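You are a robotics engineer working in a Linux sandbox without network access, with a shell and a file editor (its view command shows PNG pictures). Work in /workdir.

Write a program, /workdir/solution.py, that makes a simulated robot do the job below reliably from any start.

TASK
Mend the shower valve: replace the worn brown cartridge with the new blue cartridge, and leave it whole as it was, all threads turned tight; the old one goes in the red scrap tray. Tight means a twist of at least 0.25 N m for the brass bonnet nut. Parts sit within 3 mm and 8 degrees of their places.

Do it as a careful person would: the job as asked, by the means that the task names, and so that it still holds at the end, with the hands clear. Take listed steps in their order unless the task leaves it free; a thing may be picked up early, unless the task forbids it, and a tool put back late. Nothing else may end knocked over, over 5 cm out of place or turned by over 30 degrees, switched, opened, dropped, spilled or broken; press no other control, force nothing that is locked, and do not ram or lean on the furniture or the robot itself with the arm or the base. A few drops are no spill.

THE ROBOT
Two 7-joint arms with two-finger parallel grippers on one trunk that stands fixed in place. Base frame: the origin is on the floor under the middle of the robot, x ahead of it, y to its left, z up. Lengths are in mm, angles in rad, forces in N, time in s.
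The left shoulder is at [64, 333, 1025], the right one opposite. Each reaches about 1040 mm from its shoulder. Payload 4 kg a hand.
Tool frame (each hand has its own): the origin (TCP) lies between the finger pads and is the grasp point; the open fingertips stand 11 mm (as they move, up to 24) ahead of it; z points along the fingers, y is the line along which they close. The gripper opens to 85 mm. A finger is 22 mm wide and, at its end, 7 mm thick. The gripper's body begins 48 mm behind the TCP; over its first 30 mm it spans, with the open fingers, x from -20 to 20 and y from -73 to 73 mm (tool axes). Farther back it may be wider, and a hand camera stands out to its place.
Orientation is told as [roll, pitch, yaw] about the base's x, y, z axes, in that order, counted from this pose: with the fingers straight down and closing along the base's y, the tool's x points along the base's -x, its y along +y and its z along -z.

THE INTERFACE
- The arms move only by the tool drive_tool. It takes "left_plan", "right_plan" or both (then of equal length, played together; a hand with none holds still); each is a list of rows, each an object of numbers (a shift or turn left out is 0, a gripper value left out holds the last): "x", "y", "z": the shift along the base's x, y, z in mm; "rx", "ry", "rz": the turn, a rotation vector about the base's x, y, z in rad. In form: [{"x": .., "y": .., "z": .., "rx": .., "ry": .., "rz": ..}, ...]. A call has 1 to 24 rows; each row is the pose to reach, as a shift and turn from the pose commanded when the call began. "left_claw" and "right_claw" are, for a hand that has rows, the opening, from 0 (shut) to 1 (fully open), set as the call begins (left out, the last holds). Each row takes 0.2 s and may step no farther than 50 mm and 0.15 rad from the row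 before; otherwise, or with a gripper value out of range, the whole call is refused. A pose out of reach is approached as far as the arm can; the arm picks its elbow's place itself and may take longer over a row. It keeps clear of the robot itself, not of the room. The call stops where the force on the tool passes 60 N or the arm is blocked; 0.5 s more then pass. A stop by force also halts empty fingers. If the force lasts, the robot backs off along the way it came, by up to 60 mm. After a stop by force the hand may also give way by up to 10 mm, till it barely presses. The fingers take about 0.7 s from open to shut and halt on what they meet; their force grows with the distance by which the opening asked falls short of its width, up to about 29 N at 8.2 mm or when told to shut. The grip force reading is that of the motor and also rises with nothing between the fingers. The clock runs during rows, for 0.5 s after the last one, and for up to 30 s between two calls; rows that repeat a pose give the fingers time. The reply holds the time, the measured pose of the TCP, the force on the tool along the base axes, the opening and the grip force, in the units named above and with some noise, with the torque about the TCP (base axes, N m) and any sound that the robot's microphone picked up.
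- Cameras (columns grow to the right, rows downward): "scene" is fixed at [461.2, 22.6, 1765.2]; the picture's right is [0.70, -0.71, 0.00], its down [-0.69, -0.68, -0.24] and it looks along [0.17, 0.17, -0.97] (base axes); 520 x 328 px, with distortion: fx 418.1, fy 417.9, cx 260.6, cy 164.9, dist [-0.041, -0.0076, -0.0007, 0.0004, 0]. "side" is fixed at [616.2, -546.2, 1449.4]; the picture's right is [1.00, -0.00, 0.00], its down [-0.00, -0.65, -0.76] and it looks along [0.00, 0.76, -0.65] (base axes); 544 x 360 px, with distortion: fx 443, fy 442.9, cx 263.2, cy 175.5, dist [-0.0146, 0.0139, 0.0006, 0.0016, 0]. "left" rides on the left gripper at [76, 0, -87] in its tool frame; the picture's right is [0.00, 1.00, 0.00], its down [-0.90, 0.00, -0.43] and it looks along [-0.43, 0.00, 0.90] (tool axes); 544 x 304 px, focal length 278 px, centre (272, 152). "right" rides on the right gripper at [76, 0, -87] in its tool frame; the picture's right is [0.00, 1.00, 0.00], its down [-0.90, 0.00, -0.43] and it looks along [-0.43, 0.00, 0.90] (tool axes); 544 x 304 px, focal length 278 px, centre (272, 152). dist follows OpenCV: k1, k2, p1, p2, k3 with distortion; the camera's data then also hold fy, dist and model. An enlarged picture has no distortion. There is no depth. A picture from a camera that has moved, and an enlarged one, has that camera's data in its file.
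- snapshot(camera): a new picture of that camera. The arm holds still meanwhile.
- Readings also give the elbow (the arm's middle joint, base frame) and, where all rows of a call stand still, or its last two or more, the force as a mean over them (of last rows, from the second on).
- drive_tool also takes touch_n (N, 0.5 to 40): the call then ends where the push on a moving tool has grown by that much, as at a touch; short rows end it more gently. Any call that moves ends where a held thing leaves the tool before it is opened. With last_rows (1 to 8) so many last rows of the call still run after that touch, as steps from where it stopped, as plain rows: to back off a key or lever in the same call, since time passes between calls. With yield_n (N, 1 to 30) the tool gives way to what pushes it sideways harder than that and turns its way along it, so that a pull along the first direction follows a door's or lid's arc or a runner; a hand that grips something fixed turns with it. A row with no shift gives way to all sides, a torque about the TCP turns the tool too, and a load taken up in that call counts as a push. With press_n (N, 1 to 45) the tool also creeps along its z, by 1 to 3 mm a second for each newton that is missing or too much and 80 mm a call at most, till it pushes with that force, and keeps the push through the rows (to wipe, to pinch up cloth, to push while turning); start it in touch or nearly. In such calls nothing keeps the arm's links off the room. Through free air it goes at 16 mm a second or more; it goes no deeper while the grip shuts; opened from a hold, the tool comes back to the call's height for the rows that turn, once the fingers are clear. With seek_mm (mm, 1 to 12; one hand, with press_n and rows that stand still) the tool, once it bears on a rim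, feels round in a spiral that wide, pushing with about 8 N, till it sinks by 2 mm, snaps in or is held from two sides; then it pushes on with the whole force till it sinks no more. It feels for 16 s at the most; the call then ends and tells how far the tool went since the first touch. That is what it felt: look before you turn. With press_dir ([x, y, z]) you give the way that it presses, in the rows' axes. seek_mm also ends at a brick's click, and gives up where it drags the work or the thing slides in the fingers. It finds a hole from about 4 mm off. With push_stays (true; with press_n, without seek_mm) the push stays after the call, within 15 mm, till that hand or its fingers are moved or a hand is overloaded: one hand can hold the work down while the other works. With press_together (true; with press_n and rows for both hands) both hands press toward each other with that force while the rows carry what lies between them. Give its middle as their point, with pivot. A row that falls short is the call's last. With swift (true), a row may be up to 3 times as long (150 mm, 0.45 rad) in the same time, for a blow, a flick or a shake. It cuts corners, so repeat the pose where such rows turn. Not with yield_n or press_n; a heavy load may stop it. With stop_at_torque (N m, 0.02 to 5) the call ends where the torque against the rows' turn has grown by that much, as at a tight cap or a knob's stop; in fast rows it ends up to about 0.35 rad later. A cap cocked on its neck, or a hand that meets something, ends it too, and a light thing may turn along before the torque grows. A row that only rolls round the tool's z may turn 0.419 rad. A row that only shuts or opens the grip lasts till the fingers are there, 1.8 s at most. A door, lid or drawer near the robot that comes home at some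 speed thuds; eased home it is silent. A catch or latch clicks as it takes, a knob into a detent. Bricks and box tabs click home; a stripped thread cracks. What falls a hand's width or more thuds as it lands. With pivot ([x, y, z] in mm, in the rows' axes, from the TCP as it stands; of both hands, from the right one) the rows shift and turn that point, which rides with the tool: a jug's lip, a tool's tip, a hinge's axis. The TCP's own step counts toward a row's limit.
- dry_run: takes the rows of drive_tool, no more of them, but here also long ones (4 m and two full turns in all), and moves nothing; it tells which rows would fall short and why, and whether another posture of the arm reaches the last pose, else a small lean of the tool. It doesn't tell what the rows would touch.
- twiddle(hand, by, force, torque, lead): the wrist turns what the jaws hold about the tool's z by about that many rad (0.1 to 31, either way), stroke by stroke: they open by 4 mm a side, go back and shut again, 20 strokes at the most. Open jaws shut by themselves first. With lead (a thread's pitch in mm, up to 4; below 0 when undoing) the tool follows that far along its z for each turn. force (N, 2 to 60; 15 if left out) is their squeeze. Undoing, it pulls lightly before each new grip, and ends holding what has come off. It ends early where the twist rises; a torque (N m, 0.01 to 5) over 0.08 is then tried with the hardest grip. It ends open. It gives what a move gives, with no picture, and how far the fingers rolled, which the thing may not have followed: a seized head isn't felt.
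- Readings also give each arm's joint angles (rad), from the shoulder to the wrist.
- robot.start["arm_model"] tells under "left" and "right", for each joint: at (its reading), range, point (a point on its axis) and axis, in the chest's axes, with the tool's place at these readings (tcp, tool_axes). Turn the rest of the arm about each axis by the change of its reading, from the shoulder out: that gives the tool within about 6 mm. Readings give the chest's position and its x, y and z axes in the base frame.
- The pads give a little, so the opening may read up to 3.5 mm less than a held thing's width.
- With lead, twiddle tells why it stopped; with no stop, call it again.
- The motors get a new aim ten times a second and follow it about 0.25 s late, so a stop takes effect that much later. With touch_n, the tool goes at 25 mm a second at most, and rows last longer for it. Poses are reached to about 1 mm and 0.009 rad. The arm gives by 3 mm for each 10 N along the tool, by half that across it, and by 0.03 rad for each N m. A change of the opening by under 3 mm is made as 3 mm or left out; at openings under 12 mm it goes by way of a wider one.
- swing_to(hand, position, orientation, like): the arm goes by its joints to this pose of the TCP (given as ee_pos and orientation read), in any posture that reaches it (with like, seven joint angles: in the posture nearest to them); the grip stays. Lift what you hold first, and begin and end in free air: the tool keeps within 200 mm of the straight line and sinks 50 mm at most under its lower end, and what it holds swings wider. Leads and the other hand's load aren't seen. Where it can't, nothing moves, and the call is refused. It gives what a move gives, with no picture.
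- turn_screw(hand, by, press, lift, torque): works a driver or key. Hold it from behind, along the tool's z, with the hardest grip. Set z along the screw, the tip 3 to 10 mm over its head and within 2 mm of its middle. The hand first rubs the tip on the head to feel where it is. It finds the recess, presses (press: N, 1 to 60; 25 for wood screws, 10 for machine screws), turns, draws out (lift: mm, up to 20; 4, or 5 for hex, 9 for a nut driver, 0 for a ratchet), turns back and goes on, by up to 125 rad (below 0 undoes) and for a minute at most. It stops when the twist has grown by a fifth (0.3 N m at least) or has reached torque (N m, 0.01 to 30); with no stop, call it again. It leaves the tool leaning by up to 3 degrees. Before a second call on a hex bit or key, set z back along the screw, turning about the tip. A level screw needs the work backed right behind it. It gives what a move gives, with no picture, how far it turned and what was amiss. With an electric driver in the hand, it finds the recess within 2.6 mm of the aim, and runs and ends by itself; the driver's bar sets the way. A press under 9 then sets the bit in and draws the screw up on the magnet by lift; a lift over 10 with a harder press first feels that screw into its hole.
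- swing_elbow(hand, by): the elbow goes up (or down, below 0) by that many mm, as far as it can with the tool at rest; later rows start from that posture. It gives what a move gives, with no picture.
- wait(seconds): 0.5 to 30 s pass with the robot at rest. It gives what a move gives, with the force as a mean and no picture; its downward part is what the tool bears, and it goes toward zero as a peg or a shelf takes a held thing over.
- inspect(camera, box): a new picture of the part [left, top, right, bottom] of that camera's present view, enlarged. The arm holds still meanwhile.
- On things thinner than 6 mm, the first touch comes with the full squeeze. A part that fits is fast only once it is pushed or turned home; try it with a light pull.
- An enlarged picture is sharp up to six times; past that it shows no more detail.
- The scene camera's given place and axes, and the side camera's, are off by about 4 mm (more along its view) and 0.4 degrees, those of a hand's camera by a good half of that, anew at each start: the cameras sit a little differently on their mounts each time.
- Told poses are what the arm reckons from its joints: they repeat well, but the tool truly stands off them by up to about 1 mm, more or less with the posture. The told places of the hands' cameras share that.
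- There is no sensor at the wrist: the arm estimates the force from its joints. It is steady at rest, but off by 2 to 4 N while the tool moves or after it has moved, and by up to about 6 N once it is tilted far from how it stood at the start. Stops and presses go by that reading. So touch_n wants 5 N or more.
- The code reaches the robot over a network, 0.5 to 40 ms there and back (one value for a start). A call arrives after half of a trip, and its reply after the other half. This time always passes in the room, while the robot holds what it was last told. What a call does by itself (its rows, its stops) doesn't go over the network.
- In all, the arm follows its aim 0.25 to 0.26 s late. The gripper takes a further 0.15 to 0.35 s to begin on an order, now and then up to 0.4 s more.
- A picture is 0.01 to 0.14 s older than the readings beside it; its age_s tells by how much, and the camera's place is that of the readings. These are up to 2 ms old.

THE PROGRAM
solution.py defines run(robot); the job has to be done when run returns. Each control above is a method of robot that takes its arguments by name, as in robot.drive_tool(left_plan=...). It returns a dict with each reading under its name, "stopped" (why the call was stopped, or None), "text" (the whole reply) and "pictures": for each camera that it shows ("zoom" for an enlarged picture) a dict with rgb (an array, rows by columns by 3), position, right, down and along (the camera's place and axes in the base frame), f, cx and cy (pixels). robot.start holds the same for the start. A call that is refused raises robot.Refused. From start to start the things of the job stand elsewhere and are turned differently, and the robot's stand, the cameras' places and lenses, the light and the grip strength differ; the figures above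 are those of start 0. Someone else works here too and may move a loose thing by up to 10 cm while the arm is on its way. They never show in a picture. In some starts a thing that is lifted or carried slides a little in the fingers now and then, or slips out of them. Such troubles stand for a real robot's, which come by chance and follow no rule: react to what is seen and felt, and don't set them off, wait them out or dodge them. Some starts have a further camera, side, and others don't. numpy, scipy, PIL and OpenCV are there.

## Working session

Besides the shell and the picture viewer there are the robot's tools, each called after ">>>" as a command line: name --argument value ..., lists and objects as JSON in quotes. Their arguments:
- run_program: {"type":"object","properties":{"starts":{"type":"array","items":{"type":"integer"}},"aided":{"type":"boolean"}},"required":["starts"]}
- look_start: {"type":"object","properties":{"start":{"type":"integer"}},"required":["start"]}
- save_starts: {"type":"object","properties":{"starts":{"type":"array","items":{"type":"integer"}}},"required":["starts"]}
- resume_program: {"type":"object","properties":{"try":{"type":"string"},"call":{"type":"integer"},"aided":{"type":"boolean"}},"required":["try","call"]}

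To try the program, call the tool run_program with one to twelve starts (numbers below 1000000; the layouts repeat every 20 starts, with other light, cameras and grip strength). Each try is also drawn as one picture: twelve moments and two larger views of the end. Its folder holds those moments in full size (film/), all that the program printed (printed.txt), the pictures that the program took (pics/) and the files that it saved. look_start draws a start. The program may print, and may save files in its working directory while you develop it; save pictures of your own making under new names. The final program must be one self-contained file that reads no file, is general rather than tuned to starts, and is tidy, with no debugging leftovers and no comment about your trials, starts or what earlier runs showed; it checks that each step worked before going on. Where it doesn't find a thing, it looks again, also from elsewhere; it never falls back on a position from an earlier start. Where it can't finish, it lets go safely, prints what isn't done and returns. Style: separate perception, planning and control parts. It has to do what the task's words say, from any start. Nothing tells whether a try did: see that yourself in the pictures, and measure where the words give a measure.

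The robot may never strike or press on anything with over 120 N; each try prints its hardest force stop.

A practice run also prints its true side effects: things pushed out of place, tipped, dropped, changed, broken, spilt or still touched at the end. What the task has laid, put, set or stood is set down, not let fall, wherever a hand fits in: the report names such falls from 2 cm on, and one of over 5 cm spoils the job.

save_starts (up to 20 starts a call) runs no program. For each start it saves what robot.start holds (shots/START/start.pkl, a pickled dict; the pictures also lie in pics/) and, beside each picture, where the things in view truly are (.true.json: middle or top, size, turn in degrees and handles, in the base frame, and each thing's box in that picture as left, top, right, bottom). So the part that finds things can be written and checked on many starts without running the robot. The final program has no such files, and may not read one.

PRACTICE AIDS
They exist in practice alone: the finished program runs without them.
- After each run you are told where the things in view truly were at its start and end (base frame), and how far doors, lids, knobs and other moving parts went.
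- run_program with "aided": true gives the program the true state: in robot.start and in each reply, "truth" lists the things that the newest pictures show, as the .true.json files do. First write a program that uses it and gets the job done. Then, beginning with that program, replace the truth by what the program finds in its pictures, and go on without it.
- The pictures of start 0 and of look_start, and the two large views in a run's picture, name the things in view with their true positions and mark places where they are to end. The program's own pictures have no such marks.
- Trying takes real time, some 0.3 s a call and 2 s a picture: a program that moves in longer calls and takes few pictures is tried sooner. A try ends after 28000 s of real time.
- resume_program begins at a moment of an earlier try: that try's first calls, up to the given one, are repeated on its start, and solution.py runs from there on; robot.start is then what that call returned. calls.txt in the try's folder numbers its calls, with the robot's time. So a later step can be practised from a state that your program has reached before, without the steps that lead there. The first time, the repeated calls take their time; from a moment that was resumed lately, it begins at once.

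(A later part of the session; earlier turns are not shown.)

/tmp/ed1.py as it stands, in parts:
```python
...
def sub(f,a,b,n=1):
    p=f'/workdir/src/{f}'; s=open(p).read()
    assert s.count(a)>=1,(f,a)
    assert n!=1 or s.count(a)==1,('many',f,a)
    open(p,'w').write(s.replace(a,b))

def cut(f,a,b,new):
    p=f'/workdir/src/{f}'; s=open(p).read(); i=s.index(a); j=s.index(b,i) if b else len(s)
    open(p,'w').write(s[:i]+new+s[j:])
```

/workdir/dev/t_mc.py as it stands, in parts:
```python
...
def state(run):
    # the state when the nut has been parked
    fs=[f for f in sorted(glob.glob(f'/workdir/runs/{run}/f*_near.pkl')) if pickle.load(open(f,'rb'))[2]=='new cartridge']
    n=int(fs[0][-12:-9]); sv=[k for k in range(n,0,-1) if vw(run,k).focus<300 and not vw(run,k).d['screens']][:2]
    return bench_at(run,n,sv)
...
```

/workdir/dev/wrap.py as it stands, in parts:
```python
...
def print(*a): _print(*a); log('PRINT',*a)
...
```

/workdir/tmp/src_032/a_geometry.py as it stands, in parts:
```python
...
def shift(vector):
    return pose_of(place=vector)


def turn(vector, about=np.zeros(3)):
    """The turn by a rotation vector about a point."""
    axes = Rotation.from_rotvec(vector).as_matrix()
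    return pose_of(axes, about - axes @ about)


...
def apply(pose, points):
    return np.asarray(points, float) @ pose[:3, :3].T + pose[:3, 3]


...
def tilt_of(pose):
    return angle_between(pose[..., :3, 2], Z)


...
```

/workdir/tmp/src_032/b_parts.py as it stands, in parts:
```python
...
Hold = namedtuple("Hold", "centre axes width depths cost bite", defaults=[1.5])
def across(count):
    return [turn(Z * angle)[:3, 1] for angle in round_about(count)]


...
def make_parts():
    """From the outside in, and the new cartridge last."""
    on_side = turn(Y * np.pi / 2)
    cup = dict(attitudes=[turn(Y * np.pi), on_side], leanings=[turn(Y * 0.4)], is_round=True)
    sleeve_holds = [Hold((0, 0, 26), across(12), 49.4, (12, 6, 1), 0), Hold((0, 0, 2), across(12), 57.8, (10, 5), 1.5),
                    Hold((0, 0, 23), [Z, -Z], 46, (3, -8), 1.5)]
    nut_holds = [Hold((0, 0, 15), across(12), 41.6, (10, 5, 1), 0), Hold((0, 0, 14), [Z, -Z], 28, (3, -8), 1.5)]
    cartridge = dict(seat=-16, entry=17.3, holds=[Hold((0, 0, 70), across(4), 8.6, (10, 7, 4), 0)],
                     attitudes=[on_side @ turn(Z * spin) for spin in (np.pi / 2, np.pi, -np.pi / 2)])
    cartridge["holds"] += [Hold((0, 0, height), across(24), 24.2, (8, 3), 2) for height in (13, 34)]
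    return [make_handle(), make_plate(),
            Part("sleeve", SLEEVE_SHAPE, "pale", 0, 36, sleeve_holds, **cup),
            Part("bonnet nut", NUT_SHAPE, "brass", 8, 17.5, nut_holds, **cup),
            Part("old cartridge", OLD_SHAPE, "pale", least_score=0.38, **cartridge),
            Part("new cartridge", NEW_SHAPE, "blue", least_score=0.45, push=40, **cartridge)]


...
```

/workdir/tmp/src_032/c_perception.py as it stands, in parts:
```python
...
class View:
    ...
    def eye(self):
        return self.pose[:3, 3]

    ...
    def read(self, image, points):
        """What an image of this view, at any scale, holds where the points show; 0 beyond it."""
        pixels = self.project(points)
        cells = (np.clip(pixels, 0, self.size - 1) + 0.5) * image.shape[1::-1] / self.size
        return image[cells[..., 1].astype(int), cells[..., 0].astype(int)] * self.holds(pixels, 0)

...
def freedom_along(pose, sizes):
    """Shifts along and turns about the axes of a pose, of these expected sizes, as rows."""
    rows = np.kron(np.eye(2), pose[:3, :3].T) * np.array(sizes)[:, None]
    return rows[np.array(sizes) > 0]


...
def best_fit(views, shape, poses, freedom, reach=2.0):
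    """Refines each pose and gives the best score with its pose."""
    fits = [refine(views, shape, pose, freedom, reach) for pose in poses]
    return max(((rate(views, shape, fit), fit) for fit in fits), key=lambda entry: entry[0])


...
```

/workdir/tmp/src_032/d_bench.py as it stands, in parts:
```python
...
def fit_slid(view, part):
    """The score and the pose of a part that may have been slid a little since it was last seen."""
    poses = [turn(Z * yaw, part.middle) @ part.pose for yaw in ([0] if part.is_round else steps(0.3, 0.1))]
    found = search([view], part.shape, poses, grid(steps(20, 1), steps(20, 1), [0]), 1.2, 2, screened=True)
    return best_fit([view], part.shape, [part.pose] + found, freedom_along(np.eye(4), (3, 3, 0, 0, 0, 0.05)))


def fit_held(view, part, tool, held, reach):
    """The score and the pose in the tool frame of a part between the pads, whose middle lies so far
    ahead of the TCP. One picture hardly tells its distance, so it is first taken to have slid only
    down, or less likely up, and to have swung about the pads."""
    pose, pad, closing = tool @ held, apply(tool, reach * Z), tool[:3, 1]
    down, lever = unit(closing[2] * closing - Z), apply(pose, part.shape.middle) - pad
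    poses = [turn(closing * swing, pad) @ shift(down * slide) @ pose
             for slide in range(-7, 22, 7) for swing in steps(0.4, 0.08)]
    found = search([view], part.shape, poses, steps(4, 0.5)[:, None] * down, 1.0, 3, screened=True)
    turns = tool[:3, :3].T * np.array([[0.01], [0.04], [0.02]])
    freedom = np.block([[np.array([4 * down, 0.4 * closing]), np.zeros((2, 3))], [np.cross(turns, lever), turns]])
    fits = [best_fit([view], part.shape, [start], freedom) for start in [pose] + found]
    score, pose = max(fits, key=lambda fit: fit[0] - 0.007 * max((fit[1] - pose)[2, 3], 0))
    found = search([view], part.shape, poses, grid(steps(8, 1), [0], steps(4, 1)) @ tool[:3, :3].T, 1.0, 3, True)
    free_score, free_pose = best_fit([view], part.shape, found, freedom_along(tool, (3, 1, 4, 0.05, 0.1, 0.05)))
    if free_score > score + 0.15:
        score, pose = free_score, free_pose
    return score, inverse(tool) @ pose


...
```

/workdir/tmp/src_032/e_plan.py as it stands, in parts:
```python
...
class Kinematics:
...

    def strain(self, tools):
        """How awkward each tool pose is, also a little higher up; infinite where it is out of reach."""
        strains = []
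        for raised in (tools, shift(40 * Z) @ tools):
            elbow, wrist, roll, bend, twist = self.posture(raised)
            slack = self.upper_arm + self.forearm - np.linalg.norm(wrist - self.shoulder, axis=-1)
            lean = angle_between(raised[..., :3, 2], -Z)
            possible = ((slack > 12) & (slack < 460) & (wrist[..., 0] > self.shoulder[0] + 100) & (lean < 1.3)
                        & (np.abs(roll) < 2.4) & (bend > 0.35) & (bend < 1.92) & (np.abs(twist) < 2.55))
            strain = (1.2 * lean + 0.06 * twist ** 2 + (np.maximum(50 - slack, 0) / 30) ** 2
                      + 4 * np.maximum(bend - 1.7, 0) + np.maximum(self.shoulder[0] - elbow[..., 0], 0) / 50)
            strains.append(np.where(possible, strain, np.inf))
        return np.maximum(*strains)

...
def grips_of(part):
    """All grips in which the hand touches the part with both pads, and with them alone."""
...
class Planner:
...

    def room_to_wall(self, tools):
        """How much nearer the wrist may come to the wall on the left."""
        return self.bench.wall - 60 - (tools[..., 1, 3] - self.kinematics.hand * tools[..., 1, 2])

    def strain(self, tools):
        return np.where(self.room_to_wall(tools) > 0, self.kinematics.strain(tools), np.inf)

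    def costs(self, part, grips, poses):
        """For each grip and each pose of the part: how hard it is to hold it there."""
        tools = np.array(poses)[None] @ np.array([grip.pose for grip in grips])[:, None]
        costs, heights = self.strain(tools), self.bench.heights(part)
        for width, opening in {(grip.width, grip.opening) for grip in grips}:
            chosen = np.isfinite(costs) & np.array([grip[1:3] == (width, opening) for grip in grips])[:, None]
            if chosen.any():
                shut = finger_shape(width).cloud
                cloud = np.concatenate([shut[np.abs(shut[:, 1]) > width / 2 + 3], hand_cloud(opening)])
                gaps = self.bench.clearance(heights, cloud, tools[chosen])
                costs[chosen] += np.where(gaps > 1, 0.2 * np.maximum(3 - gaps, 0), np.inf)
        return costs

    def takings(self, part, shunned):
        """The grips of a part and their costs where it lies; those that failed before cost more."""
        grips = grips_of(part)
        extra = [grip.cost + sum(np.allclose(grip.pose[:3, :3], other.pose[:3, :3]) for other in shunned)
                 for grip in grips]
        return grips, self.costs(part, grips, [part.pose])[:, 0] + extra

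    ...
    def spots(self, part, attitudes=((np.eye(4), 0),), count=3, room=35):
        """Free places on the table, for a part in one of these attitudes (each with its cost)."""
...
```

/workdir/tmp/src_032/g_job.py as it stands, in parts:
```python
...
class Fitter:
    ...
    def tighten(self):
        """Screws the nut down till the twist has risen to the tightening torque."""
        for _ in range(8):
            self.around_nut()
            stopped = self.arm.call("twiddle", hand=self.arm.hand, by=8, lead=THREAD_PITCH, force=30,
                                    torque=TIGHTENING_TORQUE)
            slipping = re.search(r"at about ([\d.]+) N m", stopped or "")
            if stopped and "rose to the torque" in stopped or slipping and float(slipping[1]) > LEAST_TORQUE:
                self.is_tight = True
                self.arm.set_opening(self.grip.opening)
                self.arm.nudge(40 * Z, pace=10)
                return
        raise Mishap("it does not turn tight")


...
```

```bash
cd /workdir && for s in 30 26; do echo "== $s"; awk '/> move.*new cartridge/{f=1} f' runs/031_start$s/log.txt | grep -E "= (grip|detour|placing|fit_near|fit_slid|fit_held)|PRINT|> drag" | cut -c1-170 | head -75; done
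```

```text
== 30
  = grip w9 z[0.00 0.00 -1.00] y[0.00 1.00 0.00] at[0 0 84] cost0.0 3.1s
  = fit_slid new cartridge v[130] s0.82 [437.7 102.7 739.2] yaw -150.5 tilt 0.4 | err [-1.5 -0.1 -0.8] yaw -3 T.tilt 0 0.6s
  = fit_held new cartridge v[131] s0.84 [437.4 103.1 753.4] yaw -150.7 tilt 0.6 | err [-1.6 -0.0 -0.6] yaw 0 T.tilt 0 | held [0.6 -0.4 84.7] d [0.0 -0.4 0.1] [0.3 0.0 0.1
  = placing ('[543 109 793]', -180, 0)
PRINT With the new cartridge: dropped.
  = fit_near new cartridge v[132, 133] s0.01 [472.4 148.2 796.1] yaw -154.4 tilt 21.3 | err [47.6 -117.1 81.9] yaw -75 T.tilt 90 1.5s
  = fit_near new cartridge v[138, 139] s0.65 [430.5 205.2 752.2] yaw 10.6 tilt 90.4 | err [-0.9 -1.3 -2.6] yaw 90 T.tilt 90 1.3s
  = grip None 0.0s
  = detour None 4.7s
> drag c460 t881 new cartridge
  = fit_near new cartridge v[140, 141] s0.62 [428.4 168.6 752.0] yaw 15.0 tilt 90.7 | err [-1.4 -0.5 -0.1] yaw -91 T.tilt 90 1.5s
  = grip None 0.0s
  = detour None 4.7s
> drag c475 t915 new cartridge
  = fit_near new cartridge v[144, 145] s0.68 [417.2 129.2 752.0] yaw 15.0 tilt 90.5 | err [-1.7 -0.9 -0.1] yaw -91 T.tilt 90 1.6s
  = grip None 0.0s
  = detour w24 z[0.26 0.97 -0.00] y[-0.97 0.26 0.00] at[-5 -20 13] cost2.2 4.4s
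  = fit_slid new cartridge v[148] s0.69 [417.3 129.1 752.0] yaw 15.7 tilt 90.5 | err [-2.1 -1.1 -0.1] yaw -90 T.tilt 90 0.6s
  = fit_held new cartridge v[149] s0.66 [417.2 128.0 765.2] yaw 15.8 tilt 89.8 | err [-2.0 -1.2 -0.5] yaw -90 T.tilt 90 | held [13.4 -0.1 21.1] d [-0.0 -0.1 0.3] [-0.1 -0
  = placing ('[674 26 752]', 0, 90)
  = fit_held new cartridge v[150] s0.65 [673.3 25.7 766.3] yaw 0.1 tilt 89.9 | err [-2.1 -1.3 -0.6] yaw -91 T.tilt 90 | held [13.4 -0.1 21.1] d [-0.0 0.0 -0.0] [-0.1 -0.2
  = fit_near new cartridge v[151, 152] s0.63 [681.5 25.5 751.0] yaw -0.5 tilt 89.2 | err [-1.4 -0.5 0.3] yaw -91 T.tilt 90 1.4s
  = grip None 0.0s
  = detour w24 z[0.26 0.97 -0.00] y[-0.97 0.26 0.00] at[-5 -20 13] cost2.2 4.3s
  = fit_slid new cartridge v[155] s0.65 [681.3 25.6 751.0] yaw -0.0 tilt 89.2 | err [-1.9 -0.4 0.3] yaw -90 T.tilt 90 0.5s
  = fit_held new cartridge v[156] s0.64 [681.7 25.1 767.3] yaw 0.3 tilt 86.8 | err [-1.4 -1.9 3.5] yaw -90 T.tilt 90 | held [13.2 -0.1 18.7] d [0.0 -0.1 -1.6] [-0.0 -2.3 
  = placing ('[706 118 752]', 60, 90)
  = fit_held new cartridge v[157] s0.62 [706.2 118.3 764.3] yaw 59.1 tilt 92.8 | err [-0.8 -0.2 0.2] yaw -96 T.tilt 93 | held [13.0 0.0 19.2] d [-0.2 0.1 0.5] [-0.0 3.0 0
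  = fit_near new cartridge v[158, 159] s0.68 [706.1 116.4 750.3] yaw 59.8 tilt 89.5 | err [-1.2 -0.5 -0.6] yaw -91 T.tilt 90 1.5s
  = grip None 0.0s
  = detour w9 z[0.00 1.00 -0.00] y[-1.00 0.00 0.00] at[-0 -20 70] cost0.3 4.7s
  = fit_slid new cartridge v[162] s0.71 [705.9 116.6 750.3] yaw 60.2 tilt 89.5 | err [-1.6 -0.5 -0.6] yaw -91 T.tilt 90 0.6s
  = fit_held new cartridge v[163] s0.71 [706.0 116.0 765.7] yaw 60.0 tilt 89.9 | err [-2.4 -1.0 -1.6] yaw -94 T.tilt 91 | held [69.7 -0.2 20.4] d [-0.1 -0.2 -0.4] [-0.0 0
  = placing ('[674 26 752]', 0, 90)
  = fit_held new cartridge v[164] s0.68 [674.3 26.0 765.7] yaw 0.2 tilt 89.7 | err [-1.2 -0.0 -1.1] yaw 111 T.tilt 91 | held [69.7 -0.2 20.4] d [-0.0 0.0 0.0] [-0.1 -0.5 
  = fit_near new cartridge v[165, 166] s0.63 [684.7 25.6 750.8] yaw 0.7 tilt 89.0 | err [-1.0 -0.4 0.2] yaw -89 T.tilt 90 1.4s
  = grip None 0.0s
  = detour w24 z[0.26 0.97 -0.00] y[-0.97 0.26 0.00] at[-5 -20 13] cost2.2 4.5s
  = fit_slid new cartridge v[169] s0.65 [685.0 25.9 750.8] yaw 0.8 tilt 89.0 | err [-0.8 -0.1 0.2] yaw -89 T.tilt 90 0.5s
  = fit_held new cartridge v[170] s0.66 [685.6 25.8 765.3] yaw 0.6 tilt 88.9 | err [-1.1 -0.2 -0.2] yaw -90 T.tilt 90 | held [13.2 -0.1 20.6] d [-0.0 -0.1 -0.0] [-0.0 -0.
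  = placing ('[674 26 752]', 0, 90)
  = fit_held new cartridge v[171] s0.64 [673.6 26.3 765.5] yaw 0.3 tilt 89.4 | err [-2.0 0.3 -0.1] yaw -92 T.tilt 91 | held [13.2 -0.1 20.6] d [-0.0 -0.0 0.0] [-0.0 -0.4 
  = fit_near new cartridge v[172, 173] s0.63 [678.0 25.0 750.7] yaw -0.5 tilt 89.0 | err [-1.8 -0.1 0.2] yaw -91 T.tilt 90 1.4s
  = grip None 0.0s
  = detour w24 z[0.26 0.97 -0.00] y[-0.97 0.26 0.00] at[-5 -20 13] cost2.2 4.8s
  = fit_slid new cartridge v[176] s0.65 [678.1 25.2 750.7] yaw -0.1 tilt 89.0 | err [-2.0 0.2 0.2] yaw -90 T.tilt 90 0.5s
  = fit_held new cartridge v[177] s0.68 [677.6 25.0 767.1] yaw 0.4 tilt 86.5 | err [-1.5 -0.0 2.4] yaw -89 T.tilt 90 | held [12.6 -0.1 19.6] d [0.0 -0.1 -1.1] [-0.0 -2.4 
  = placing ('[712 46 752]', 60, 90)
  = fit_held new cartridge v[178] s0.66 [712.5 45.4 764.3] yaw 59.5 tilt 93.3 | err [-1.6 -0.3 -1.2] yaw -97 T.tilt 93 | held [12.6 -0.2 19.7] d [-0.1 -0.1 0.2] [-0.0 3.3
  = fit_near new cartridge v[179, 180] s0.66 [713.4 45.2 751.1] yaw 59.2 tilt 90.6 | err [-0.7 -0.5 -0.7] yaw -91 T.tilt 90 1.5s
  = grip None 0.0s
  = detour w9 z[0.00 1.00 -0.00] y[-1.00 0.00 0.00] at[-0 -20 70] cost0.3 4.7s
  = fit_slid new cartridge v[183] s0.69 [713.3 45.2 751.1] yaw 59.1 tilt 90.6 | err [-0.8 -0.4 -0.7] yaw -91 T.tilt 90 0.6s
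  = fit_held new cartridge v[184] s0.68 [713.5 46.0 766.7] yaw 59.4 tilt 90.6 | err [-1.7 -0.8 -1.1] yaw -97 T.tilt 91 | held [70.0 -0.3 19.7] d [-0.1 -0.3 -0.9] [0.0 0.1
  = placing ('[469 398 752]', -120, 90)
PRINT With the new cartridge: the part slipped out of the fingers.
  = fit_near new cartridge v[185, 186] s0.08 [585.5 317.4 769.0] yaw 176.3 tilt 84.4 | err [-33.9 67.8 19.3] yaw -166 T.tilt 90 1.4s
  = fit_near new cartridge v[191, 192] s0.58 [654.3 194.2 751.4] yaw 71.3 tilt 89.5 | err [-0.9 2.5 -2.4] yaw 89 T.tilt 90 1.5s
  = grip None 0.0s
  = detour w24 z[0.00 1.00 -0.00] y[-1.00 0.00 0.00] at[-0 -20 13] cost2.2 4.4s
  = fit_slid new cartridge v[193] s0.62 [654.5 193.9 751.4] yaw 70.7 tilt 89.5 | err [-0.5 2.7 -2.4] yaw 89 T.tilt 90 0.5s
  = fit_held new cartridge v[194] s0.60 [654.7 193.5 793.6] yaw 71.1 tilt 86.0 | err [-0.2 1.2 0.4] yaw 91 T.tilt 90 | held [13.3 -0.1 19.5] d [0.0 -0.1 -0.2] [-0.1 -3.6 
  = placing ('[668 98 752]', 0, 90)
  = fit_held new cartridge v[195] s0.58 [668.9 98.7 765.2] yaw 0.4 tilt 96.1 | err [1.3 -0.5 -0.4] yaw 83 T.tilt 98 | held [12.9 -0.4 20.0] d [-0.4 -0.3 0.6] [-0.0 6.4 -0
  = fit_near new cartridge v[196, 197] s0.58 [668.7 96.6 751.3] yaw -1.9 tilt 90.0 | err [1.7 -0.5 -2.1] yaw 89 T.tilt 90 1.5s
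PRINT Stopped: the new cartridge could not be brought to its place. Not done: fit the new cartridge; fit the bonnet nut; fit the sleeve; fit the trim plate; fit the handl
== 26
  = grip w9 z[0.00 0.00 -1.00] y[0.00 1.00 0.00] at[0 0 84] cost0.0 3.0s
  = fit_slid new cartridge v[102] s0.74 [506.6 341.9 741.6] yaw -152.3 tilt 0.1 | err [1.1 -1.0 1.6] yaw 1 T.tilt 0 0.5s
  = fit_held new cartridge v[103] s0.79 [506.6 341.4 755.5] yaw -151.8 tilt 0.3 | err [1.3 -1.2 1.5] yaw 1 T.tilt 0 | held [0.3 0.2 84.6] d [-0.4 0.2 0.5] [-0.2 -0.3 -0.4
  = placing ('[446 209 796]', 180, 0)
PRINT With the new cartridge: dropped.
  = fit_near new cartridge v[104, 105] s0.12 [453.3 241.7 799.1] yaw -69.2 tilt 0.8 | err [-78.6 -11.1 91.1] yaw 14 T.tilt 90 1.6s
  = fit_near new cartridge v[110, 111] s0.60 [530.4 292.9 753.9] yaw -173.5 tilt 89.7 | err [0.7 -1.0 3.3] yaw -90 T.tilt 90 1.5s
  = grip None 0.0s
  = detour None 5.7s
> drag c402 t765 new cartridge
  = fit_near new cartridge v[112, 113] s0.61 [544.5 333.4 753.4] yaw 6.6 tilt 90.7 | err [4.1 -0.1 1.9] yaw 90 T.tilt 90 1.5s
  = grip None 0.0s
  = detour w24 z[0.00 -1.00 -0.00] y[1.00 0.00 0.00] at[-0 20 13] cost2.2 5.4s
  = fit_slid new cartridge v[116] s0.66 [544.8 333.5 753.4] yaw 5.8 tilt 90.7 | err [3.8 -0.1 1.9] yaw 89 T.tilt 90 0.6s
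  = fit_held new cartridge v[117] s0.60 [544.5 332.8 789.5] yaw 5.1 tilt 90.9 | err [4.0 0.1 1.8] yaw 89 T.tilt 90 | held [12.6 0.2 20.1] d [0.0 0.2 -0.5] [-0.0 0.1 0.9] 
  = placing ('[568 334 754]', -120, 90)
  = fit_held new cartridge v[118] s0.59 [567.2 333.8 768.2] yaw -120.5 tilt 89.9 | err [0.4 -2.8 2.2] yaw 90 T.tilt 89 | held [12.6 0.3 20.2] d [-0.0 0.1 0.0] [0.0 0.2 0.
  = fit_near new cartridge v[119, 120] s0.59 [568.5 334.1 754.4] yaw 60.1 tilt 90.3 | err [2.0 0.0 3.2] yaw -91 T.tilt 90 1.3s
  = grip None 0.0s
  = detour w9 z[-0.00 0.71 -0.71] y[1.00 0.00 0.00] at[0 -14 84] cost0.3 6.0s
  = fit_slid new cartridge v[123] s0.45 [547.3 345.9 754.4] yaw 59.7 tilt 90.3 | err [-19.0 12.0 3.2] yaw -91 T.tilt 90 0.6s
  = grip None 0.0s
  = detour w9 z[-0.00 1.00 -0.00] y[1.00 0.00 0.00] at[0 -20 70] cost0.3 6.0s
  = fit_slid new cartridge v[124] s0.61 [565.7 335.4 754.4] yaw 59.6 tilt 90.3 | err [-0.5 1.6 3.2] yaw -91 T.tilt 90 0.5s
  = grip None 0.0s
  = detour w9 z[-0.00 0.71 -0.71] y[1.00 0.00 0.00] at[0 -14 84] cost0.3 6.0s
  = fit_slid new cartridge v[125] s0.47 [546.0 347.2 754.4] yaw 60.4 tilt 90.3 | err [-20.6 12.9 3.2] yaw -91 T.tilt 90 0.6s
  = grip None 0.0s
  = detour w9 z[-0.00 1.00 -0.00] y[1.00 0.00 0.00] at[0 -20 70] cost0.3 6.4s
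  = fit_slid new cartridge v[126] s0.60 [566.0 335.4 754.4] yaw 59.6 tilt 90.3 | err [-0.2 1.6 3.2] yaw -91 T.tilt 90 0.6s
  = grip None 0.0s
  = detour w9 z[-0.00 0.71 -0.71] y[1.00 0.00 0.00] at[0 -14 84] cost0.3 5.8s
  = fit_slid new cartridge v[127] s0.47 [564.5 336.1 754.4] yaw 59.5 tilt 90.3 | err [-1.7 2.3 3.2] yaw -91 T.tilt 90 0.5s
  = fit_held new cartridge v[128] s0.52 [565.2 336.7 767.3] yaw 59.5 tilt 90.1 | err [-2.0 1.9 1.2] yaw 129 T.tilt 91 | held [-49.0 0.4 70.2] d [0.1 0.4 0.1] [-0.0 -0.0 -
  = placing ('[586 151 742]', -30, 0)
PRINT With the new cartridge: the hand did not get through (stopped in row 1 (left hand): the arm was blocked (upper arm on something outside); the commanded pose is now 
  = placing ('[566 330 754]', 58, 91)
  = fit_held new cartridge v[129] s0.53 [565.7 330.1 767.6] yaw 58.0 tilt 90.1 | err [-1.9 2.2 0.5] yaw 132 T.tilt 91 | held [-48.5 0.4 70.6] d [0.4 -0.0 0.4] [0.0 0.4 0.
  = fit_near new cartridge v[130, 131] s0.62 [574.1 333.9 753.4] yaw 58.1 tilt 89.3 | err [1.5 0.1 2.5] yaw -90 T.tilt 90 1.2s
  = grip None 0.0s
  = detour w9 z[-0.00 1.00 -0.00] y[1.00 0.00 0.00] at[0 -20 70] cost0.3 5.7s
  = fit_slid new cartridge v[134] s0.68 [573.7 333.8 753.4] yaw 56.6 tilt 89.3 | err [1.7 0.9 2.5] yaw -91 T.tilt 90 0.5s
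  = fit_held new cartridge v[135] s0.66 [573.3 334.5 767.6] yaw 56.8 tilt 89.5 | err [0.3 0.5 1.6] yaw -98 T.tilt 93 | held [-69.9 -0.0 19.4] d [0.0 -0.0 -0.6] [0.1 -0.4 
  = placing ('[585 107 754]', 0, 90)
  = fit_held new cartridge v[136] s0.63 [585.5 107.2 768.2] yaw 0.2 tilt 90.0 | err [1.0 0.2 2.2] yaw -124 T.tilt 94 | held [-69.9 0.3 19.5] d [-0.0 0.3 0.2] [0.0 0.3 -0.
  = fit_near new cartridge v[137, 138] s0.63 [593.0 104.8 753.7] yaw -1.4 tilt 89.5 | err [1.8 -1.2 2.8] yaw -91 T.tilt 90 1.3s
  = grip None 0.0s
  = detour w9 z[-0.00 1.00 -0.00] y[1.00 0.00 0.00] at[0 -20 70] cost0.3 5.6s
  = fit_slid new cartridge v[141] s0.67 [593.1 104.9 753.7] yaw -1.4 tilt 89.5 | err [1.9 -1.2 2.8] yaw -91 T.tilt 90 0.6s
  = fit_held new cartridge v[142] s0.68 [593.1 104.2 768.2] yaw -1.6 tilt 91.9 | err [1.6 -0.8 1.5] yaw -96 T.tilt 92 | held [-70.7 0.1 19.6] d [-0.5 0.1 -0.9] [-0.1 -2.5
  = placing ('[585 107 754]', 0, 90)
  = fit_held new cartridge v[143] s0.73 [584.6 107.2 767.5] yaw 0.1 tilt 89.6 | err [1.2 -1.8 1.8] yaw -88 T.tilt 90 | held [-70.7 0.1 19.7] d [-0.0 -0.0 0.1] [-0.0 0.1 -
  = fit_near new cartridge v[144, 145] s0.59 [593.2 107.7 753.6] yaw -0.3 tilt 88.9 | err [1.1 -1.3 3.3] yaw -90 T.tilt 90 1.5s
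  = grip w9 z[0.00 0.71 -0.71] y[-1.00 0.00 0.00] at[-0 -14 84] cost1.1 0.0s
  = fit_slid new cartridge v[148] s0.65 [592.5 109.7 753.6] yaw -1.9 tilt 88.9 | err [1.6 0.6 3.3] yaw -92 T.tilt 90 0.6s
  = fit_held new cartridge v[149] s0.51 [591.8 109.9 766.6] yaw -2.1 tilt 87.0 | err [1.2 0.7 3.7] yaw -90 T.tilt 90 | held [48.5 0.0 69.7] d [-0.7 0.0 0.5] [-0.0 -1.9 0.
  = placing ('[446 209 796]', 180, 0)
  = fit_held new cartridge v[150] s0.52 [446.9 210.0 843.0] yaw 179.1 tilt 1.1 | err [0.4 3.7 2.0] yaw -30 T.tilt 3 | held [48.5 0.6 69.3] d [-0.0 0.5 -0.4] [-0.3 0.2 1.0
  = fit_near new cartridge v[151, 152] s0.74 [445.2 209.4 796.2] yaw -177.4 tilt 1.4 | err [0.5 -1.1 1.3] yaw 2 T.tilt 1 1.2s
  = grip w42 z[0.00 0.00 -1.00] y[-0.50 0.87 0.00] at[0 0 26] cost0.0 0.2s
  = fit_slid bonnet nut v[155] s0.83 [581.6 249.1 742.0] yaw -179.7 tilt 0.3 | err [1.7 -0.9 2.0] yaw 115 T.tilt 0 0.2s
  = grip w42 z[0.00 0.00 -1.00] y[-0.50 0.87 0.00] at[0 0 26] cost0.0 0.2s
  = fit_slid bonnet nut v[156] s0.79 [581.5 248.9 742.0] yaw -179.7 tilt 0.3 | err [1.6 -1.1 2.0] yaw 115 T.tilt 0 0.2s
  = fit_held bonnet nut v[157] s0.79 [581.6 249.3 756.4] yaw -179.9 tilt 0.4 | err [0.7 -0.7 1.4] yaw 115 T.tilt 0 | held [0.1 0.1 26.1] d [-0.0 0.1 0.1] [-0.0 -0.2 0.0] 
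  = placing ('[446 209 820]', 180, 0)
  = fit_held bonnet nut v[158] s0.80 [445.3 209.5 895.8] yaw -179.9 tilt 0.2 | err [1.3 -0.5 1.8] yaw 115 T.tilt 0 | held [0.1 0.1 26.0] d [-0.0 0.0 -0.1] [-0.0 -0.2 -0.0
  = fit_near bonnet nut v[159, 160] s0.75 [446.0 208.9 819.6] yaw 180.0 tilt 0.2 | err [1.0 -1.1 1.6] yaw 121 T.tilt 0 0.5s
  = grip w49 z[0.00 0.00 -1.00] y[-0.50 0.87 0.00] at[0 0 34] cost0.0 0.2s
  = fit_slid sleeve v[163] s0.76 [584.1 -16.1 741.9] yaw 149.8 tilt 0.1 | err [1.1 -1.1 1.9] yaw 1 T.tilt 0 0.2s
  = fit_held sleeve v[164] s0.78 [584.0 -16.6 755.6] yaw 149.9 tilt 0.0 | err [0.0 -1.6 1.6] yaw 1 T.tilt 0 | held [-0.4 0.1 34.7] d [-0.0 0.1 0.4] [0.0 -0.1 0.0] Td [-0.
  = placing ('[446 209 812]', 180, 0)
  = fit_held sleeve v[165] s0.78 [445.2 209.5 896.6] yaw 180.0 tilt 0.1 | err [0.2 -0.5 1.6] yaw 1 T.tilt 0 | held [-0.3 0.1 34.6] d [0.0 0.0 -0.2] [-0.0 0.1 0.0] Td [0.0
  = fit_near sleeve v[166, 167] s0.83 [445.7 209.3 811.7] yaw 180.0 tilt 0.1 | err [0.6 -0.7 1.7] yaw 1 T.tilt 0 0.7s
  = grip w56 z[0.00 0.00 -1.00] y[-0.50 0.87 0.00] at[0 0 28] cost0.0 0.1s
  = fit_slid trim plate v[170] s0.92 [437.5 434.5 741.6] yaw -150.1 tilt 0.1 | err [1.5 -0.5 1.5] yaw -0 T.tilt 0 0.2s
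```

```bash
cd /workdir && cat dev/t_mc.py; nproc; cat /tmp/ed1.py; for s in 25 33 26 29; do echo "== $s"; grep -B4 "did not get through" runs/031_start$s/log.txt | cut -c1-260 | head -24; done
```

```text
from rb import *
from multiprocessing import Pool
def state(run):
    # the state when the nut has been parked
    fs=[f for f in sorted(glob.glob(f'/workdir/runs/{run}/f*_near.pkl')) if pickle.load(open(f,'rb'))[2]=='new cartridge']
    n=int(fs[0][-12:-9]); sv=[k for k in range(n,0,-1) if vw(run,k).focus<300 and not vw(run,k).d['screens']][:2]
    return bench_at(run,n,sv)
def one(a):
    run,pi,seed=a; rng=np.random.default_rng(seed); b,_,P,vs=state(run); part=b.parts[pi]; out=[]; home=part.pose[:3,3].copy()
    for att in range(1,len(part.attitudes) if pi else 2):
      for k in range(N if pi!=5 else 1+N//2):
        h=b.heights(part,widen=0)
        while True:
            pl=b.valve[:3,3]+rng.uniform(0,1.1)*(home-b.valve[:3,3])+rng.normal(0,45,3); pl[2]=b.level
            T=part.laid(turn(Z*rng.uniform(0,2*np.pi))@part.attitudes[att],pl)
            if b.clearance(h,part.shape.cloud,[T])[0]>-.5 and b.table[b.cells(apply(T,part.shape.points))].all(): break
        part.pose=T; hist=''; t0=time.time()
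        for step in range(6):
            if P.grip_for(part,P.seats(part),[]) is not None: hist+='S'; break
            d=P.detour_for(part,[])
            if d is None and hist.count('D')<2 and (dr:=P.drag_for(part)): hist+='D'; part.pose=shift(.7*dr[1])@part.pose; continue
            if d is None: hist+='X' if np.isfinite(P.takings(part,[])[1]).any() else 'N'; break
            q=P.placing(part,*d); hist+=f'{np.degrees(tilt_of(q)):.0f}>'
            part.pose=part.laid(pose_of(part.settled(q)[:3,:3]),np.r_[apply(q,part.shape.middle)[:2],b.level]) if tilt_of(q)<part.righting_tilt else q
        out.append((part.name,att,hist,np.round(pl-b.valve[:3,3])[:2],time.time()-t0,run))
    return out
N=int(sys.argv[1]); runs=['023_start0','023_start3','022_start4','023_start7']
for pi in map(int,sys.argv[2:]):
    R=sum(Pool(2).map(one,[(r,pi,i) for i,r in enumerate(runs)]),[])
    for att in sorted({r[1] for r in R}):
        print(R[0][0],att,' '.join(r[2]+(f'({r[3][0]:.0f},{r[3][1]:.0f})' if r[2][-1]!='S' else '') for r in R if r[1]==att),'| t %.0f'%max(r[4] for r in R),flush=True)
2
import re
def sub(f,a,b,n=1):
    p=f'/workdir/src/{f}'; s=open(p).read()
    assert s.count(a)>=1,(f,a)
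    assert n!=1 or s.count(a)==1,('many',f,a)
    open(p,'w').write(s.replace(a,b))

def cut(f,a,b,new):
    p=f'/workdir/src/{f}'; s=open(p).read(); i=s.index(a); j=s.index(b,i) if b else len(s)
    open(p,'w').write(s[:i]+new+s[j:])
== 25
  = fit_held sleeve v[77] s0.85 [466.4 -41.7 783.0] yaw -61.5 tilt 96.5 | err [-0.7 0.8 -0.7] yaw 156 T.tilt 97 | held [-18.6 0.1 26.3] d [-0.2 0.1 -0.2] [0.0 -0.2 0.1] Td [-1.3 0.4 0.3] 1.5s
  = placing ('[486 -10 740]', 30, 0)
> carry c229 t429 sleeve
      c230 t434 [17.0 -0.1 18.0]x20  -> [462.8 -13.0 804.4] [-1.12 -0.44 0.83] F [-3 -0 -1] T 0.25 w 49.5 32.8 q [1.8 1.8 1.3 2.5 -3.1 1.3 -2.7] 
PRINT With the sleeve: the hand did not get through (it fell short).
== 33
> find c505 t1000 new cartridge
  = leads [656 419 754] [611 419 754] [674 461 754] [629 461 754]
      c506 t1004 [167.8 174.7 -215.3]x14 claw=1 -> [673.6 386.0 906.4] [-0.00 -0.01 2.10] F [-0 1 2] T -0.01 w 85.1 0.0 q [0.2 0.9 0.8 1.0 -0.6 1.4 1.5] 
      c508 t1008 [-50.6 7.5 -30.5]x20 claw=1 -> [626.9 383.6 877.3] [0.26 0.03 -1.67] F [5 -11 3] T -0.13 w 85.1 0.1 q [0.6 1.0 1.3 1.6 -1.2 1.1 -0.5] 
PRINT With the new cartridge: the hand did not get through (it fell short).
> free_hand c508 t1008 new cartridge
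      c509 t1009 [0.0 0.0 0.0]x1 claw=1 -> [626.7 383.7 877.3] [0.26 0.03 -1.67] F [6 -11 3] T -0.16 w 85.1 0.1 q [0.6 1.0 1.3 1.6 -1.2 1.1 -0.5] 
      c510 t1011 [-11.6 -0.2 43.5]x10 touch_n=20 -> [612.2 381.2 913.7] [0.27 0.00 -1.66] F [2 -13 -8] T 0.23 w 85.1 0.0 q [0.6 0.9 1.3 1.7 -1.1 1.2 -0.5] 
      c511 t1014 [-104.2 -340.3 213.6]x13 claw=1 -> [506.8 52.5 1133.5] [0.01 0.38 -3.14] F [-0 0 1] T 0.11 w 85.1 0.1 q [1.5 0.6 1.5 1.3 -0.6 1.4 -0.1] 
PRINT With the new cartridge: the hand did not get through (it fell short).
--
      c520 t1030 [-42.1 3.0 -35.9]x20 claw=1 -> [606.5 393.4 874.7] [0.38 -0.12 -1.15] F [2 -7 5] T 0.42 w 85.1 0.0 q [0.7 0.9 1.3 1.9 -1.3 0.9 -0.8] 
      c521 t1033 [-29.6 6.3 -24.8]x14 claw=1 -> [575.1 403.9 848.5] [-0.22 -0.49 0.58] F [-1 1 1] T 0.13 w 85.1 0.1 q [0.7 0.9 1.3 2.1 -1.7 0.8 -2.1] 
  = fit_lying new cartridge v[157, 158] s0.71 [682.8 416.7 751.1] yaw 76.6 tilt 89.5 | err [1.2 0.2 -0.9] yaw 85 T.tilt 90 3.9s
      c523 t1042 [24.9 0.1 5.7]x20 claw=1 -> [597.2 396.4 855.8] [0.34 0.24 -1.98] F [-9 -14 3] T 0.9 w 85.1 0.1 q [0.7 0.9 1.3 1.9 -1.4 0.9 0.1] 
PRINT With the new cartridge: the hand did not get through (it fell short).
> free_hand c523 t1042 new cartridge
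      c524 t1042 [0.0 0.0 0.0]x1 claw=1 -> [597.0 396.3 855.8] [0.34 0.24 -1.98] F [-9 -14 3] T 0.94 w 85.1 0.1 q [0.7 0.9 1.3 1.9 -1.4 0.9 0.2] 
      c525 t1045 [-17.8 -3.1 41.2]x10 touch_n=20 -> [582.8 392.2 891.3] [0.32 0.19 -2.02] F [2 -10 -5] T -0.02 w 85.1 0.0 q [0.7 0.8 1.3 1.9 -1.3 1.0 0.1] 
      c526 t1049 [38.4 11.9 -32.2]x18 claw=1 -> [620.6 412.6 864.0] [-0.22 0.10 2.11] F [-1 0 2] T 0.24 w 85.1 0.0 q [0.4 0.8 1.0 1.6 -0.9 0.9 1.9] 
PRINT With the new cartridge: the hand did not get through (it fell short).
== 26
  = fit_held new cartridge v[128] s0.52 [565.2 336.7 767.3] yaw 59.5 tilt 90.1 | err [-2.0 1.9 1.2] yaw 129 T.tilt 91 | held [-49.0 0.4 70.2] d [0.1 0.4 0.1] [-0.0 -0.0 -0.1] Td [-0.9 -0.2 2.9] 2.7s
  = placing ('[586 151 742]', -30, 0)
> carry c461 t920 new cartridge
      c462 t926 [48.9 -137.6 87.2]x20  -> [494.8 370.8 784.8] [0.01 -0.80 -0.56] F [-1 -2 -2] T 0.11 w 9.2 36.1 q [-0.6 0.8 -0.0 2.4 -2.1 0.8 0.1] stopped in row 1 (left hand): the arm was blocked (upper arm on something outside); the commanded pose is now the
PRINT With the new cartridge: the hand did not get through (stopped in row 1 (left hand): the arm was blocked (upper arm on something outside); the commanded pose is now the measured one).
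--
      c699 t1476 [0.0 0.0 -98.9]x20 touch_n=6 -> [561.2 68.3 781.0] [-1.15 -0.23 1.57] F [-0 -3 1] T 0.21 w 10.0 36.3 q [1.7 1.6 1.2 2.1 -3.1 0.3 -3.1] stopped in row 6 (left hand): the force on the tool changed by as much as was asked; the commanded pose now 
      c700 t1478 [0.0 0.0 0.0]x1 claw=0.18 -> [562.2 67.6 780.0] [-1.13 -0.24 1.57] F [-2 -4 -0] T 0.3 w 15.6 0.0 q [1.7 1.6 1.2 2.1 -3.1 0.3 -3.0] 
      c701 t1479 [-35.6 -3.9 16.1]x5  -> [528.9 64.2 796.0] [-1.13 -0.24 1.57] F [1 -3 -2] T 0.11 w 15.2 0.1 q [1.8 1.5 1.2 2.2 -3.1 0.3 -3.0] 
      c702 t1481 [35.9 6.5 27.8]x20 claw=1 -> [528.5 64.5 836.9] [-1.14 -0.24 1.57] F [0 -2 -2] T -0.03 w 85.2 0.1 q [1.8 1.4 1.2 2.2 -3.1 0.3 -2.9] 
PRINT With the handle: the hand did not get through (it fell short).
> free_hand c702 t1481 handle
      c703 t1481 [0.0 0.0 0.0]x1 claw=1 -> [528.5 64.6 836.8] [-1.14 -0.24 1.57] F [0 -2 -2] T -0.03 w 85.2 0.1 q [1.8 1.4 1.2 2.2 -3.1 0.3 -2.9] 
      c704 t1482 [-40.9 -4.4 18.3]x10 touch_n=20 -> [527.5 64.2 838.0] [-1.14 -0.24 1.57] F [0 -2 -2] T -0.09 w 85.2 0.1 q [1.8 1.4 1.2 2.2 -3.1 0.3 -2.9] 
      c705 t1483 [39.0 6.9 -3.9]x20 claw=1 -> [527.6 64.3 841.2] [-1.14 -0.24 1.57] F [0 -3 -2] T 0.03 w 85.2 0.1 q [1.8 1.4 1.2 2.2 -3.0 0.3 -2.9] 
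PRINT With the handle: the hand did not get through (it fell short).
== 29
```

```bash
cd /workdir && cat > /tmp/e33.py <<'E'
exec(open('/tmp/ed1.py').read())
# wall: the camera and the finger links count too
cut('e_plan.py','    def room_to_wall(','    def strain(self, tools):\n        return np.where(self.room','''    def room_to_wall(self, tools):
        """How much nearer the wrist, the camera and the fingers may come to the wall on the left."""
        balls = np.array([(0, 0, -self.kinematics.hand, 60), (75, 0, -105, 42), (0, 55, -70, 35), (0, -55, -70, 35)])
        return self.bench.wall - tools[..., 1, 3] - (tools[..., 1, :3] @ balls[:, :3].T + balls[:, 3]).max(-1)

''')
# a grip that was planned for a part is still allowed when the part lies a little differently
sub('e_plan.py','def costs(self, part, grips, poses):','def costs(self, part, grips, poses, least_gap=1.0):')
sub('e_plan.py','np.where(gaps > 1, 0.2 * np.maximum(3 - gaps, 0), np.inf)',
    'np.where(gaps > least_gap, np.interp(gaps, (-1, 1, 3), (2, 0.4, 0)), np.inf)')
sub('e_plan.py','''        return grips, self.costs(part, grips, [part.pose])[:, 0] + extra''',
'''        sunk = max(self.bench.level - apply(part.pose, part.shape.points)[:, 2].min(), 0)
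        return grips, self.costs(part, grips, [shift(sunk * Z) @ part.pose], least_gap=-0.5)[:, 0] + extra''')
cut('d_bench.py','    return best_fit([view], part.shape, [part.pose] + found, freedom_along(np.eye(4), (3, 3, 0','def fit_held','''    still, slid = (best_fit([view], part.shape, starts, freedom_along(np.eye(4), (3, 3, 0, 0, 0, 0.05)))
                   for starts in ([part.pose], found))
    return slid if slid[0] > still[0] + 0.06 else still


''')
E
python3 /tmp/e33.py && cd dev && python3 - <<'E'
s=open('t_mc.py').read()
s=s.replace("else q\n","else noisy(part,q,rng)\n").replace("part.pose=T; hist","part.pose=noisy(part,T,rng); hist").replace("range(6)","range(8)")
s=s.replace("def one(a):","""def noisy(part,q,rng):
    m=apply(q,part.shape.middle); side=np.cross(q[:3,2],Z)
    return shift(side*rng.uniform(-10,10)+Z*rng.normal(0,1.2))@turn(side*rng.normal(0,.015)+Z*rng.normal(0,.025),m)@q
def one(a):""")
open('t_mc.py','w').write(s)
E
time python3 t_mc.py 6 5; sed -i 's#/workdir/src#/workdir/tmp/src_032#' base.py; time python3 t_mc.py 6 5;  sed -i 's#/workdir/tmp/src_032#/workdir/src#' base.py
```

```text
new cartridge 1 90>S D90>90>S S D90>90>S DDX(90,98) DDX(95,254) DDX(34,129) DDX(28,145) 90>S 90>S 90>S 90>S 90>S D90>S 90>S 90>S | t 14
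new cartridge 2 90>0>S 90>0>S 90>0>S D90>0>S 90>0>S 0>S 90>0>S 0>S 0>S 0>S 0>S 90>90>90>0>S 0>S 0>S 90>0>S 0>S | t 14
new cartridge 3 90>S 90>S 90>S DDN(-69,120) DDX(106,150) DDX(-42,129) DDX(-15,291) DDX(132,78) 90>90>S 90>90>90>S 90>S 90>S 90>90>S 90>90>S D90>S 90>S | t 14
new cartridge 1 90>90>90>S 90>S 90>S 90>90>90>S DDX(90,98) DDX(95,254) DDX(34,129) DDX(28,145) 90>S 90>90>S 90>90>90>S 90>S 90>S 90>S 90>S 90>90>90>S | t 15
new cartridge 2 90>0>S 90>0>S D90>0>S 90>0>S 90>0>S 0>S 90>90>0>S 90>0>S 90>0>S 90>0>S 90>0>S 0>S 90>0>S 90>0>S 0>S 90>0>S | t 15
new cartridge 3 90>90>S 90>90>90>S 90>S 90>90>S DDX(-2,134) DDX(92,139) DDX(102,121) DDX(62,156) 90>90>S 90>90>S DS D90>90>S D90>90>90>S D90>90>90>90>S DDN(125,22) 90>S | t 15
real	2m20.511s
user	4m16.401s
sys	0m9.201s

real	3m3.981s
user	5m28.846s
sys	0m15.404s
```

```bash
cd /workdir/dev && cat > t_det.py <<'E'
import sys; sys.argv=['x','0']
from t_mc import *
for run in runs:
    b,_,P,vs=state(run); part=b.parts[5]
    att=[(a,0) for a in part.attitudes]
    ch=P.spots(part,att,count=6,room=50); poses=np.array([c[0] for c in ch]); grips=grips_of(part)
    H=P.costs(part,grips,poses); n=48
    print(run,b.valve[:3,3],b.wall,len(grips))
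    up=np.isfinite(H[:,tilt_of(poses)<.1]).any(1)
    for k in range(len(ch)//n):
        h=np.isfinite(H[:,k*n:(k+1)*n]); print('  ',apply(poses[k*n],part.shape.middle)[:2],round(ch[k*n][1],2),'righting yaws per attitude',[(h[up][:,a*12:(a+1)*12].any(0)).sum() for a in (1,2,3)], 'upright grips',h[:,:12].any(1).sum())
E
python3 t_det.py
```

```text
023_start0 [644.36 159.86 810.06] 519.8577304578808 3040
   [698.36  12.86] 0.0 righting yaws per attitude [np.int64(0), np.int64(5), np.int64(0)] upright grips 529
   [761.36 276.86] 0.17 righting yaws per attitude [np.int64(1), np.int64(6), np.int64(1)] upright grips 608
   [590.36 423.86] 2.41 righting yaws per attitude [np.int64(0), np.int64(5), np.int64(0)] upright grips 668
   [530.36 384.86] 2.72 righting yaws per attitude [np.int64(0), np.int64(7), np.int64(0)] upright grips 666
   [509.36  69.86] 3.28 righting yaws per attitude [np.int64(2), np.int64(11), np.int64(2)] upright grips 714
   [ 560.36 -161.14] 5.78 righting yaws per attitude [np.int64(2), np.int64(6), np.int64(2)] upright grips 714
023_start3 [545.37 110.68 809.49] 470.6844639450761 3040
   [617.37 254.68] 0.0 righting yaws per attitude [np.int64(0), np.int64(8), np.int64(0)] upright grips 543
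   [677.37 353.68] 2.35 righting yaws per attitude [np.int64(0), np.int64(4), np.int64(0)] upright grips 440
   [515.37 377.68] 2.69 righting yaws per attitude [np.int64(0), np.int64(5), np.int64(0)] upright grips 634
   [413.37 128.68] 3.16 righting yaws per attitude [np.int64(3), np.int64(9), np.int64(3)] upright grips 714
   [446.37 341.68] 3.2 righting yaws per attitude [np.int64(0), np.int64(6), np.int64(0)] upright grips 661
   [413.37  50.68] 3.25 righting yaws per attitude [np.int64(4), np.int64(10), np.int64(4)] upright grips 714
022_start4 [493.83 160.68 810.18] 526.6757229788066 3040
   [622.83  85.68] 0.0 righting yaws per attitude [np.int64(1), np.int64(8), np.int64(1)] upright grips 594
   [679.83 316.68] 0.77 righting yaws per attitude [np.int64(1), np.int64(7), np.int64(1)] upright grips 582
   [442.83 424.68] 1.78 righting yaws per attitude [np.int64(2), np.int64(4), np.int64(2)] upright grips 656
   [679.83 388.68] 2.51 righting yaws per attitude [np.int64(2), np.int64(5), np.int64(1)] upright grips 686
   [ 505.83 -175.32] 2.85 righting yaws per attitude [np.int64(3), np.int64(7), np.int64(3)] upright grips 714
   [361.83 166.68] 3.01 righting yaws per attitude [np.int64(3), np.int64(7), np.int64(3)] upright grips 714
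023_start7 [644.87 210.74 809.9 ] 570.7421171970972 3040
   [719.87 468.74] 0.0 righting yaws per attitude [np.int64(2), np.int64(4), np.int64(2)] upright grips 656
   [650.87 456.74] 1.56 righting yaws per attitude [np.int64(0), np.int64(5), np.int64(0)] upright grips 634
   [557.87 465.74] 3.98 righting yaws per attitude [np.int64(0), np.int64(6), np.int64(0)] upright grips 680
   [512.87 189.74] 4.0 righting yaws per attitude [np.int64(4), np.int64(10), np.int64(4)] upright grips 714
   [512.87 261.74] 4.07 righting yaws per attitude [np.int64(3), np.int64(11), np.int64(3)] upright grips 714
   [ 575.87 -104.26] 5.67 righting yaws per attitude [np.int64(2), np.int64(7), np.int64(2)] upright grips 714
```

```bash
cd /workdir && cat > /tmp/e34.py <<'E'
exec(open('/tmp/ed1.py').read())
sub('b_parts.py','''    cartridge["holds"] += [Hold((0, 0, height)''','''    cartridge["holds"] += [Hold((0, 0, 76), across(4), 8.6, (4, 1.5), 1)]
    cartridge["holds"] += [Hold((0, 0, height)''')
E
python3 /tmp/e34.py; cd dev; python3 t_det.py | sed 's/np.int64//g'; python3 t_mc.py 6 5
```

```text
023_start0 [644.36 159.86 810.06] 519.8577304578808 3312
   [698.36  12.86] 0.0 righting yaws per attitude [(0), (5), (1)] upright grips 641
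   [761.36 276.86] 0.17 righting yaws per attitude [(3), (6), (2)] upright grips 752
   [590.36 423.86] 2.41 righting yaws per attitude [(2), (5), (2)] upright grips 812
   [530.36 384.86] 2.72 righting yaws per attitude [(1), (7), (0)] upright grips 810
   [509.36  69.86] 3.28 righting yaws per attitude [(5), (12), (5)] upright grips 858
   [ 560.36 -161.14] 5.78 righting yaws per attitude [(3), (6), (3)] upright grips 858
023_start3 [545.37 110.68 809.49] 470.6844639450761 3312
   [617.37 254.68] 0.0 righting yaws per attitude [(0), (8), (1)] upright grips 687
   [677.37 353.68] 2.35 righting yaws per attitude [(0), (4), (0)] upright grips 584
   [515.37 377.68] 2.69 righting yaws per attitude [(0), (5), (0)] upright grips 778
   [413.37 128.68] 3.16 righting yaws per attitude [(5), (9), (5)] upright grips 858
   [446.37 341.68] 3.2 righting yaws per attitude [(0), (6), (0)] upright grips 805
   [413.37  50.68] 3.25 righting yaws per attitude [(6), (10), (6)] upright grips 858
022_start4 [493.83 160.68 810.18] 526.6757229788066 3312
   [622.83  85.68] 0.0 righting yaws per attitude [(3), (8), (2)] upright grips 738
   [679.83 316.68] 0.77 righting yaws per attitude [(2), (7), (2)] upright grips 726
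   [442.83 424.68] 1.78 righting yaws per attitude [(3), (4), (3)] upright grips 800
   [679.83 388.68] 2.51 righting yaws per attitude [(3), (5), (3)] upright grips 830
   [ 505.83 -175.32] 2.85 righting yaws per attitude [(5), (7), (5)] upright grips 858
   [361.83 166.68] 3.01 righting yaws per attitude [(5), (7), (5)] upright grips 858
023_start7 [644.87 210.74 809.9 ] 570.7421171970972 3312
   [719.87 468.74] 0.0 righting yaws per attitude [(3), (4), (3)] upright grips 800
   [650.87 456.74] 1.56 righting yaws per attitude [(3), (5), (3)] upright grips 778
   [557.87 465.74] 3.98 righting yaws per attitude [(5), (6), (5)] upright grips 824
   [512.87 189.74] 4.0 righting yaws per attitude [(7), (10), (7)] upright grips 858
   [512.87 261.74] 4.07 righting yaws per attitude [(6), (11), (6)] upright grips 858
   [ 575.87 -104.26] 5.67 righting yaws per attitude [(4), (7), (4)] upright grips 858
new cartridge 1 90>S 90>0>S 90>S 0>S 0>S D0>S DD0>S DDX(28,145) S 90>S S 90>S 90>S D90>S 90>S 90>S | t 22
new cartridge 2 0>S 90>0>S 90>0>S 90>0>S 90>0>S 0>S 90>0>S 0>S 90>0>S 90>0>S 90>0>S 0>S 0>S 0>S 0>S 90>0>S | t 22
new cartridge 3 90>90>S 90>S S S 90>S D90>90>90>90>90>S D90>S 90>S 90>90>S 90>S 90>S 90>S 90>S 90>S 90>S 90>S | t 22
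```

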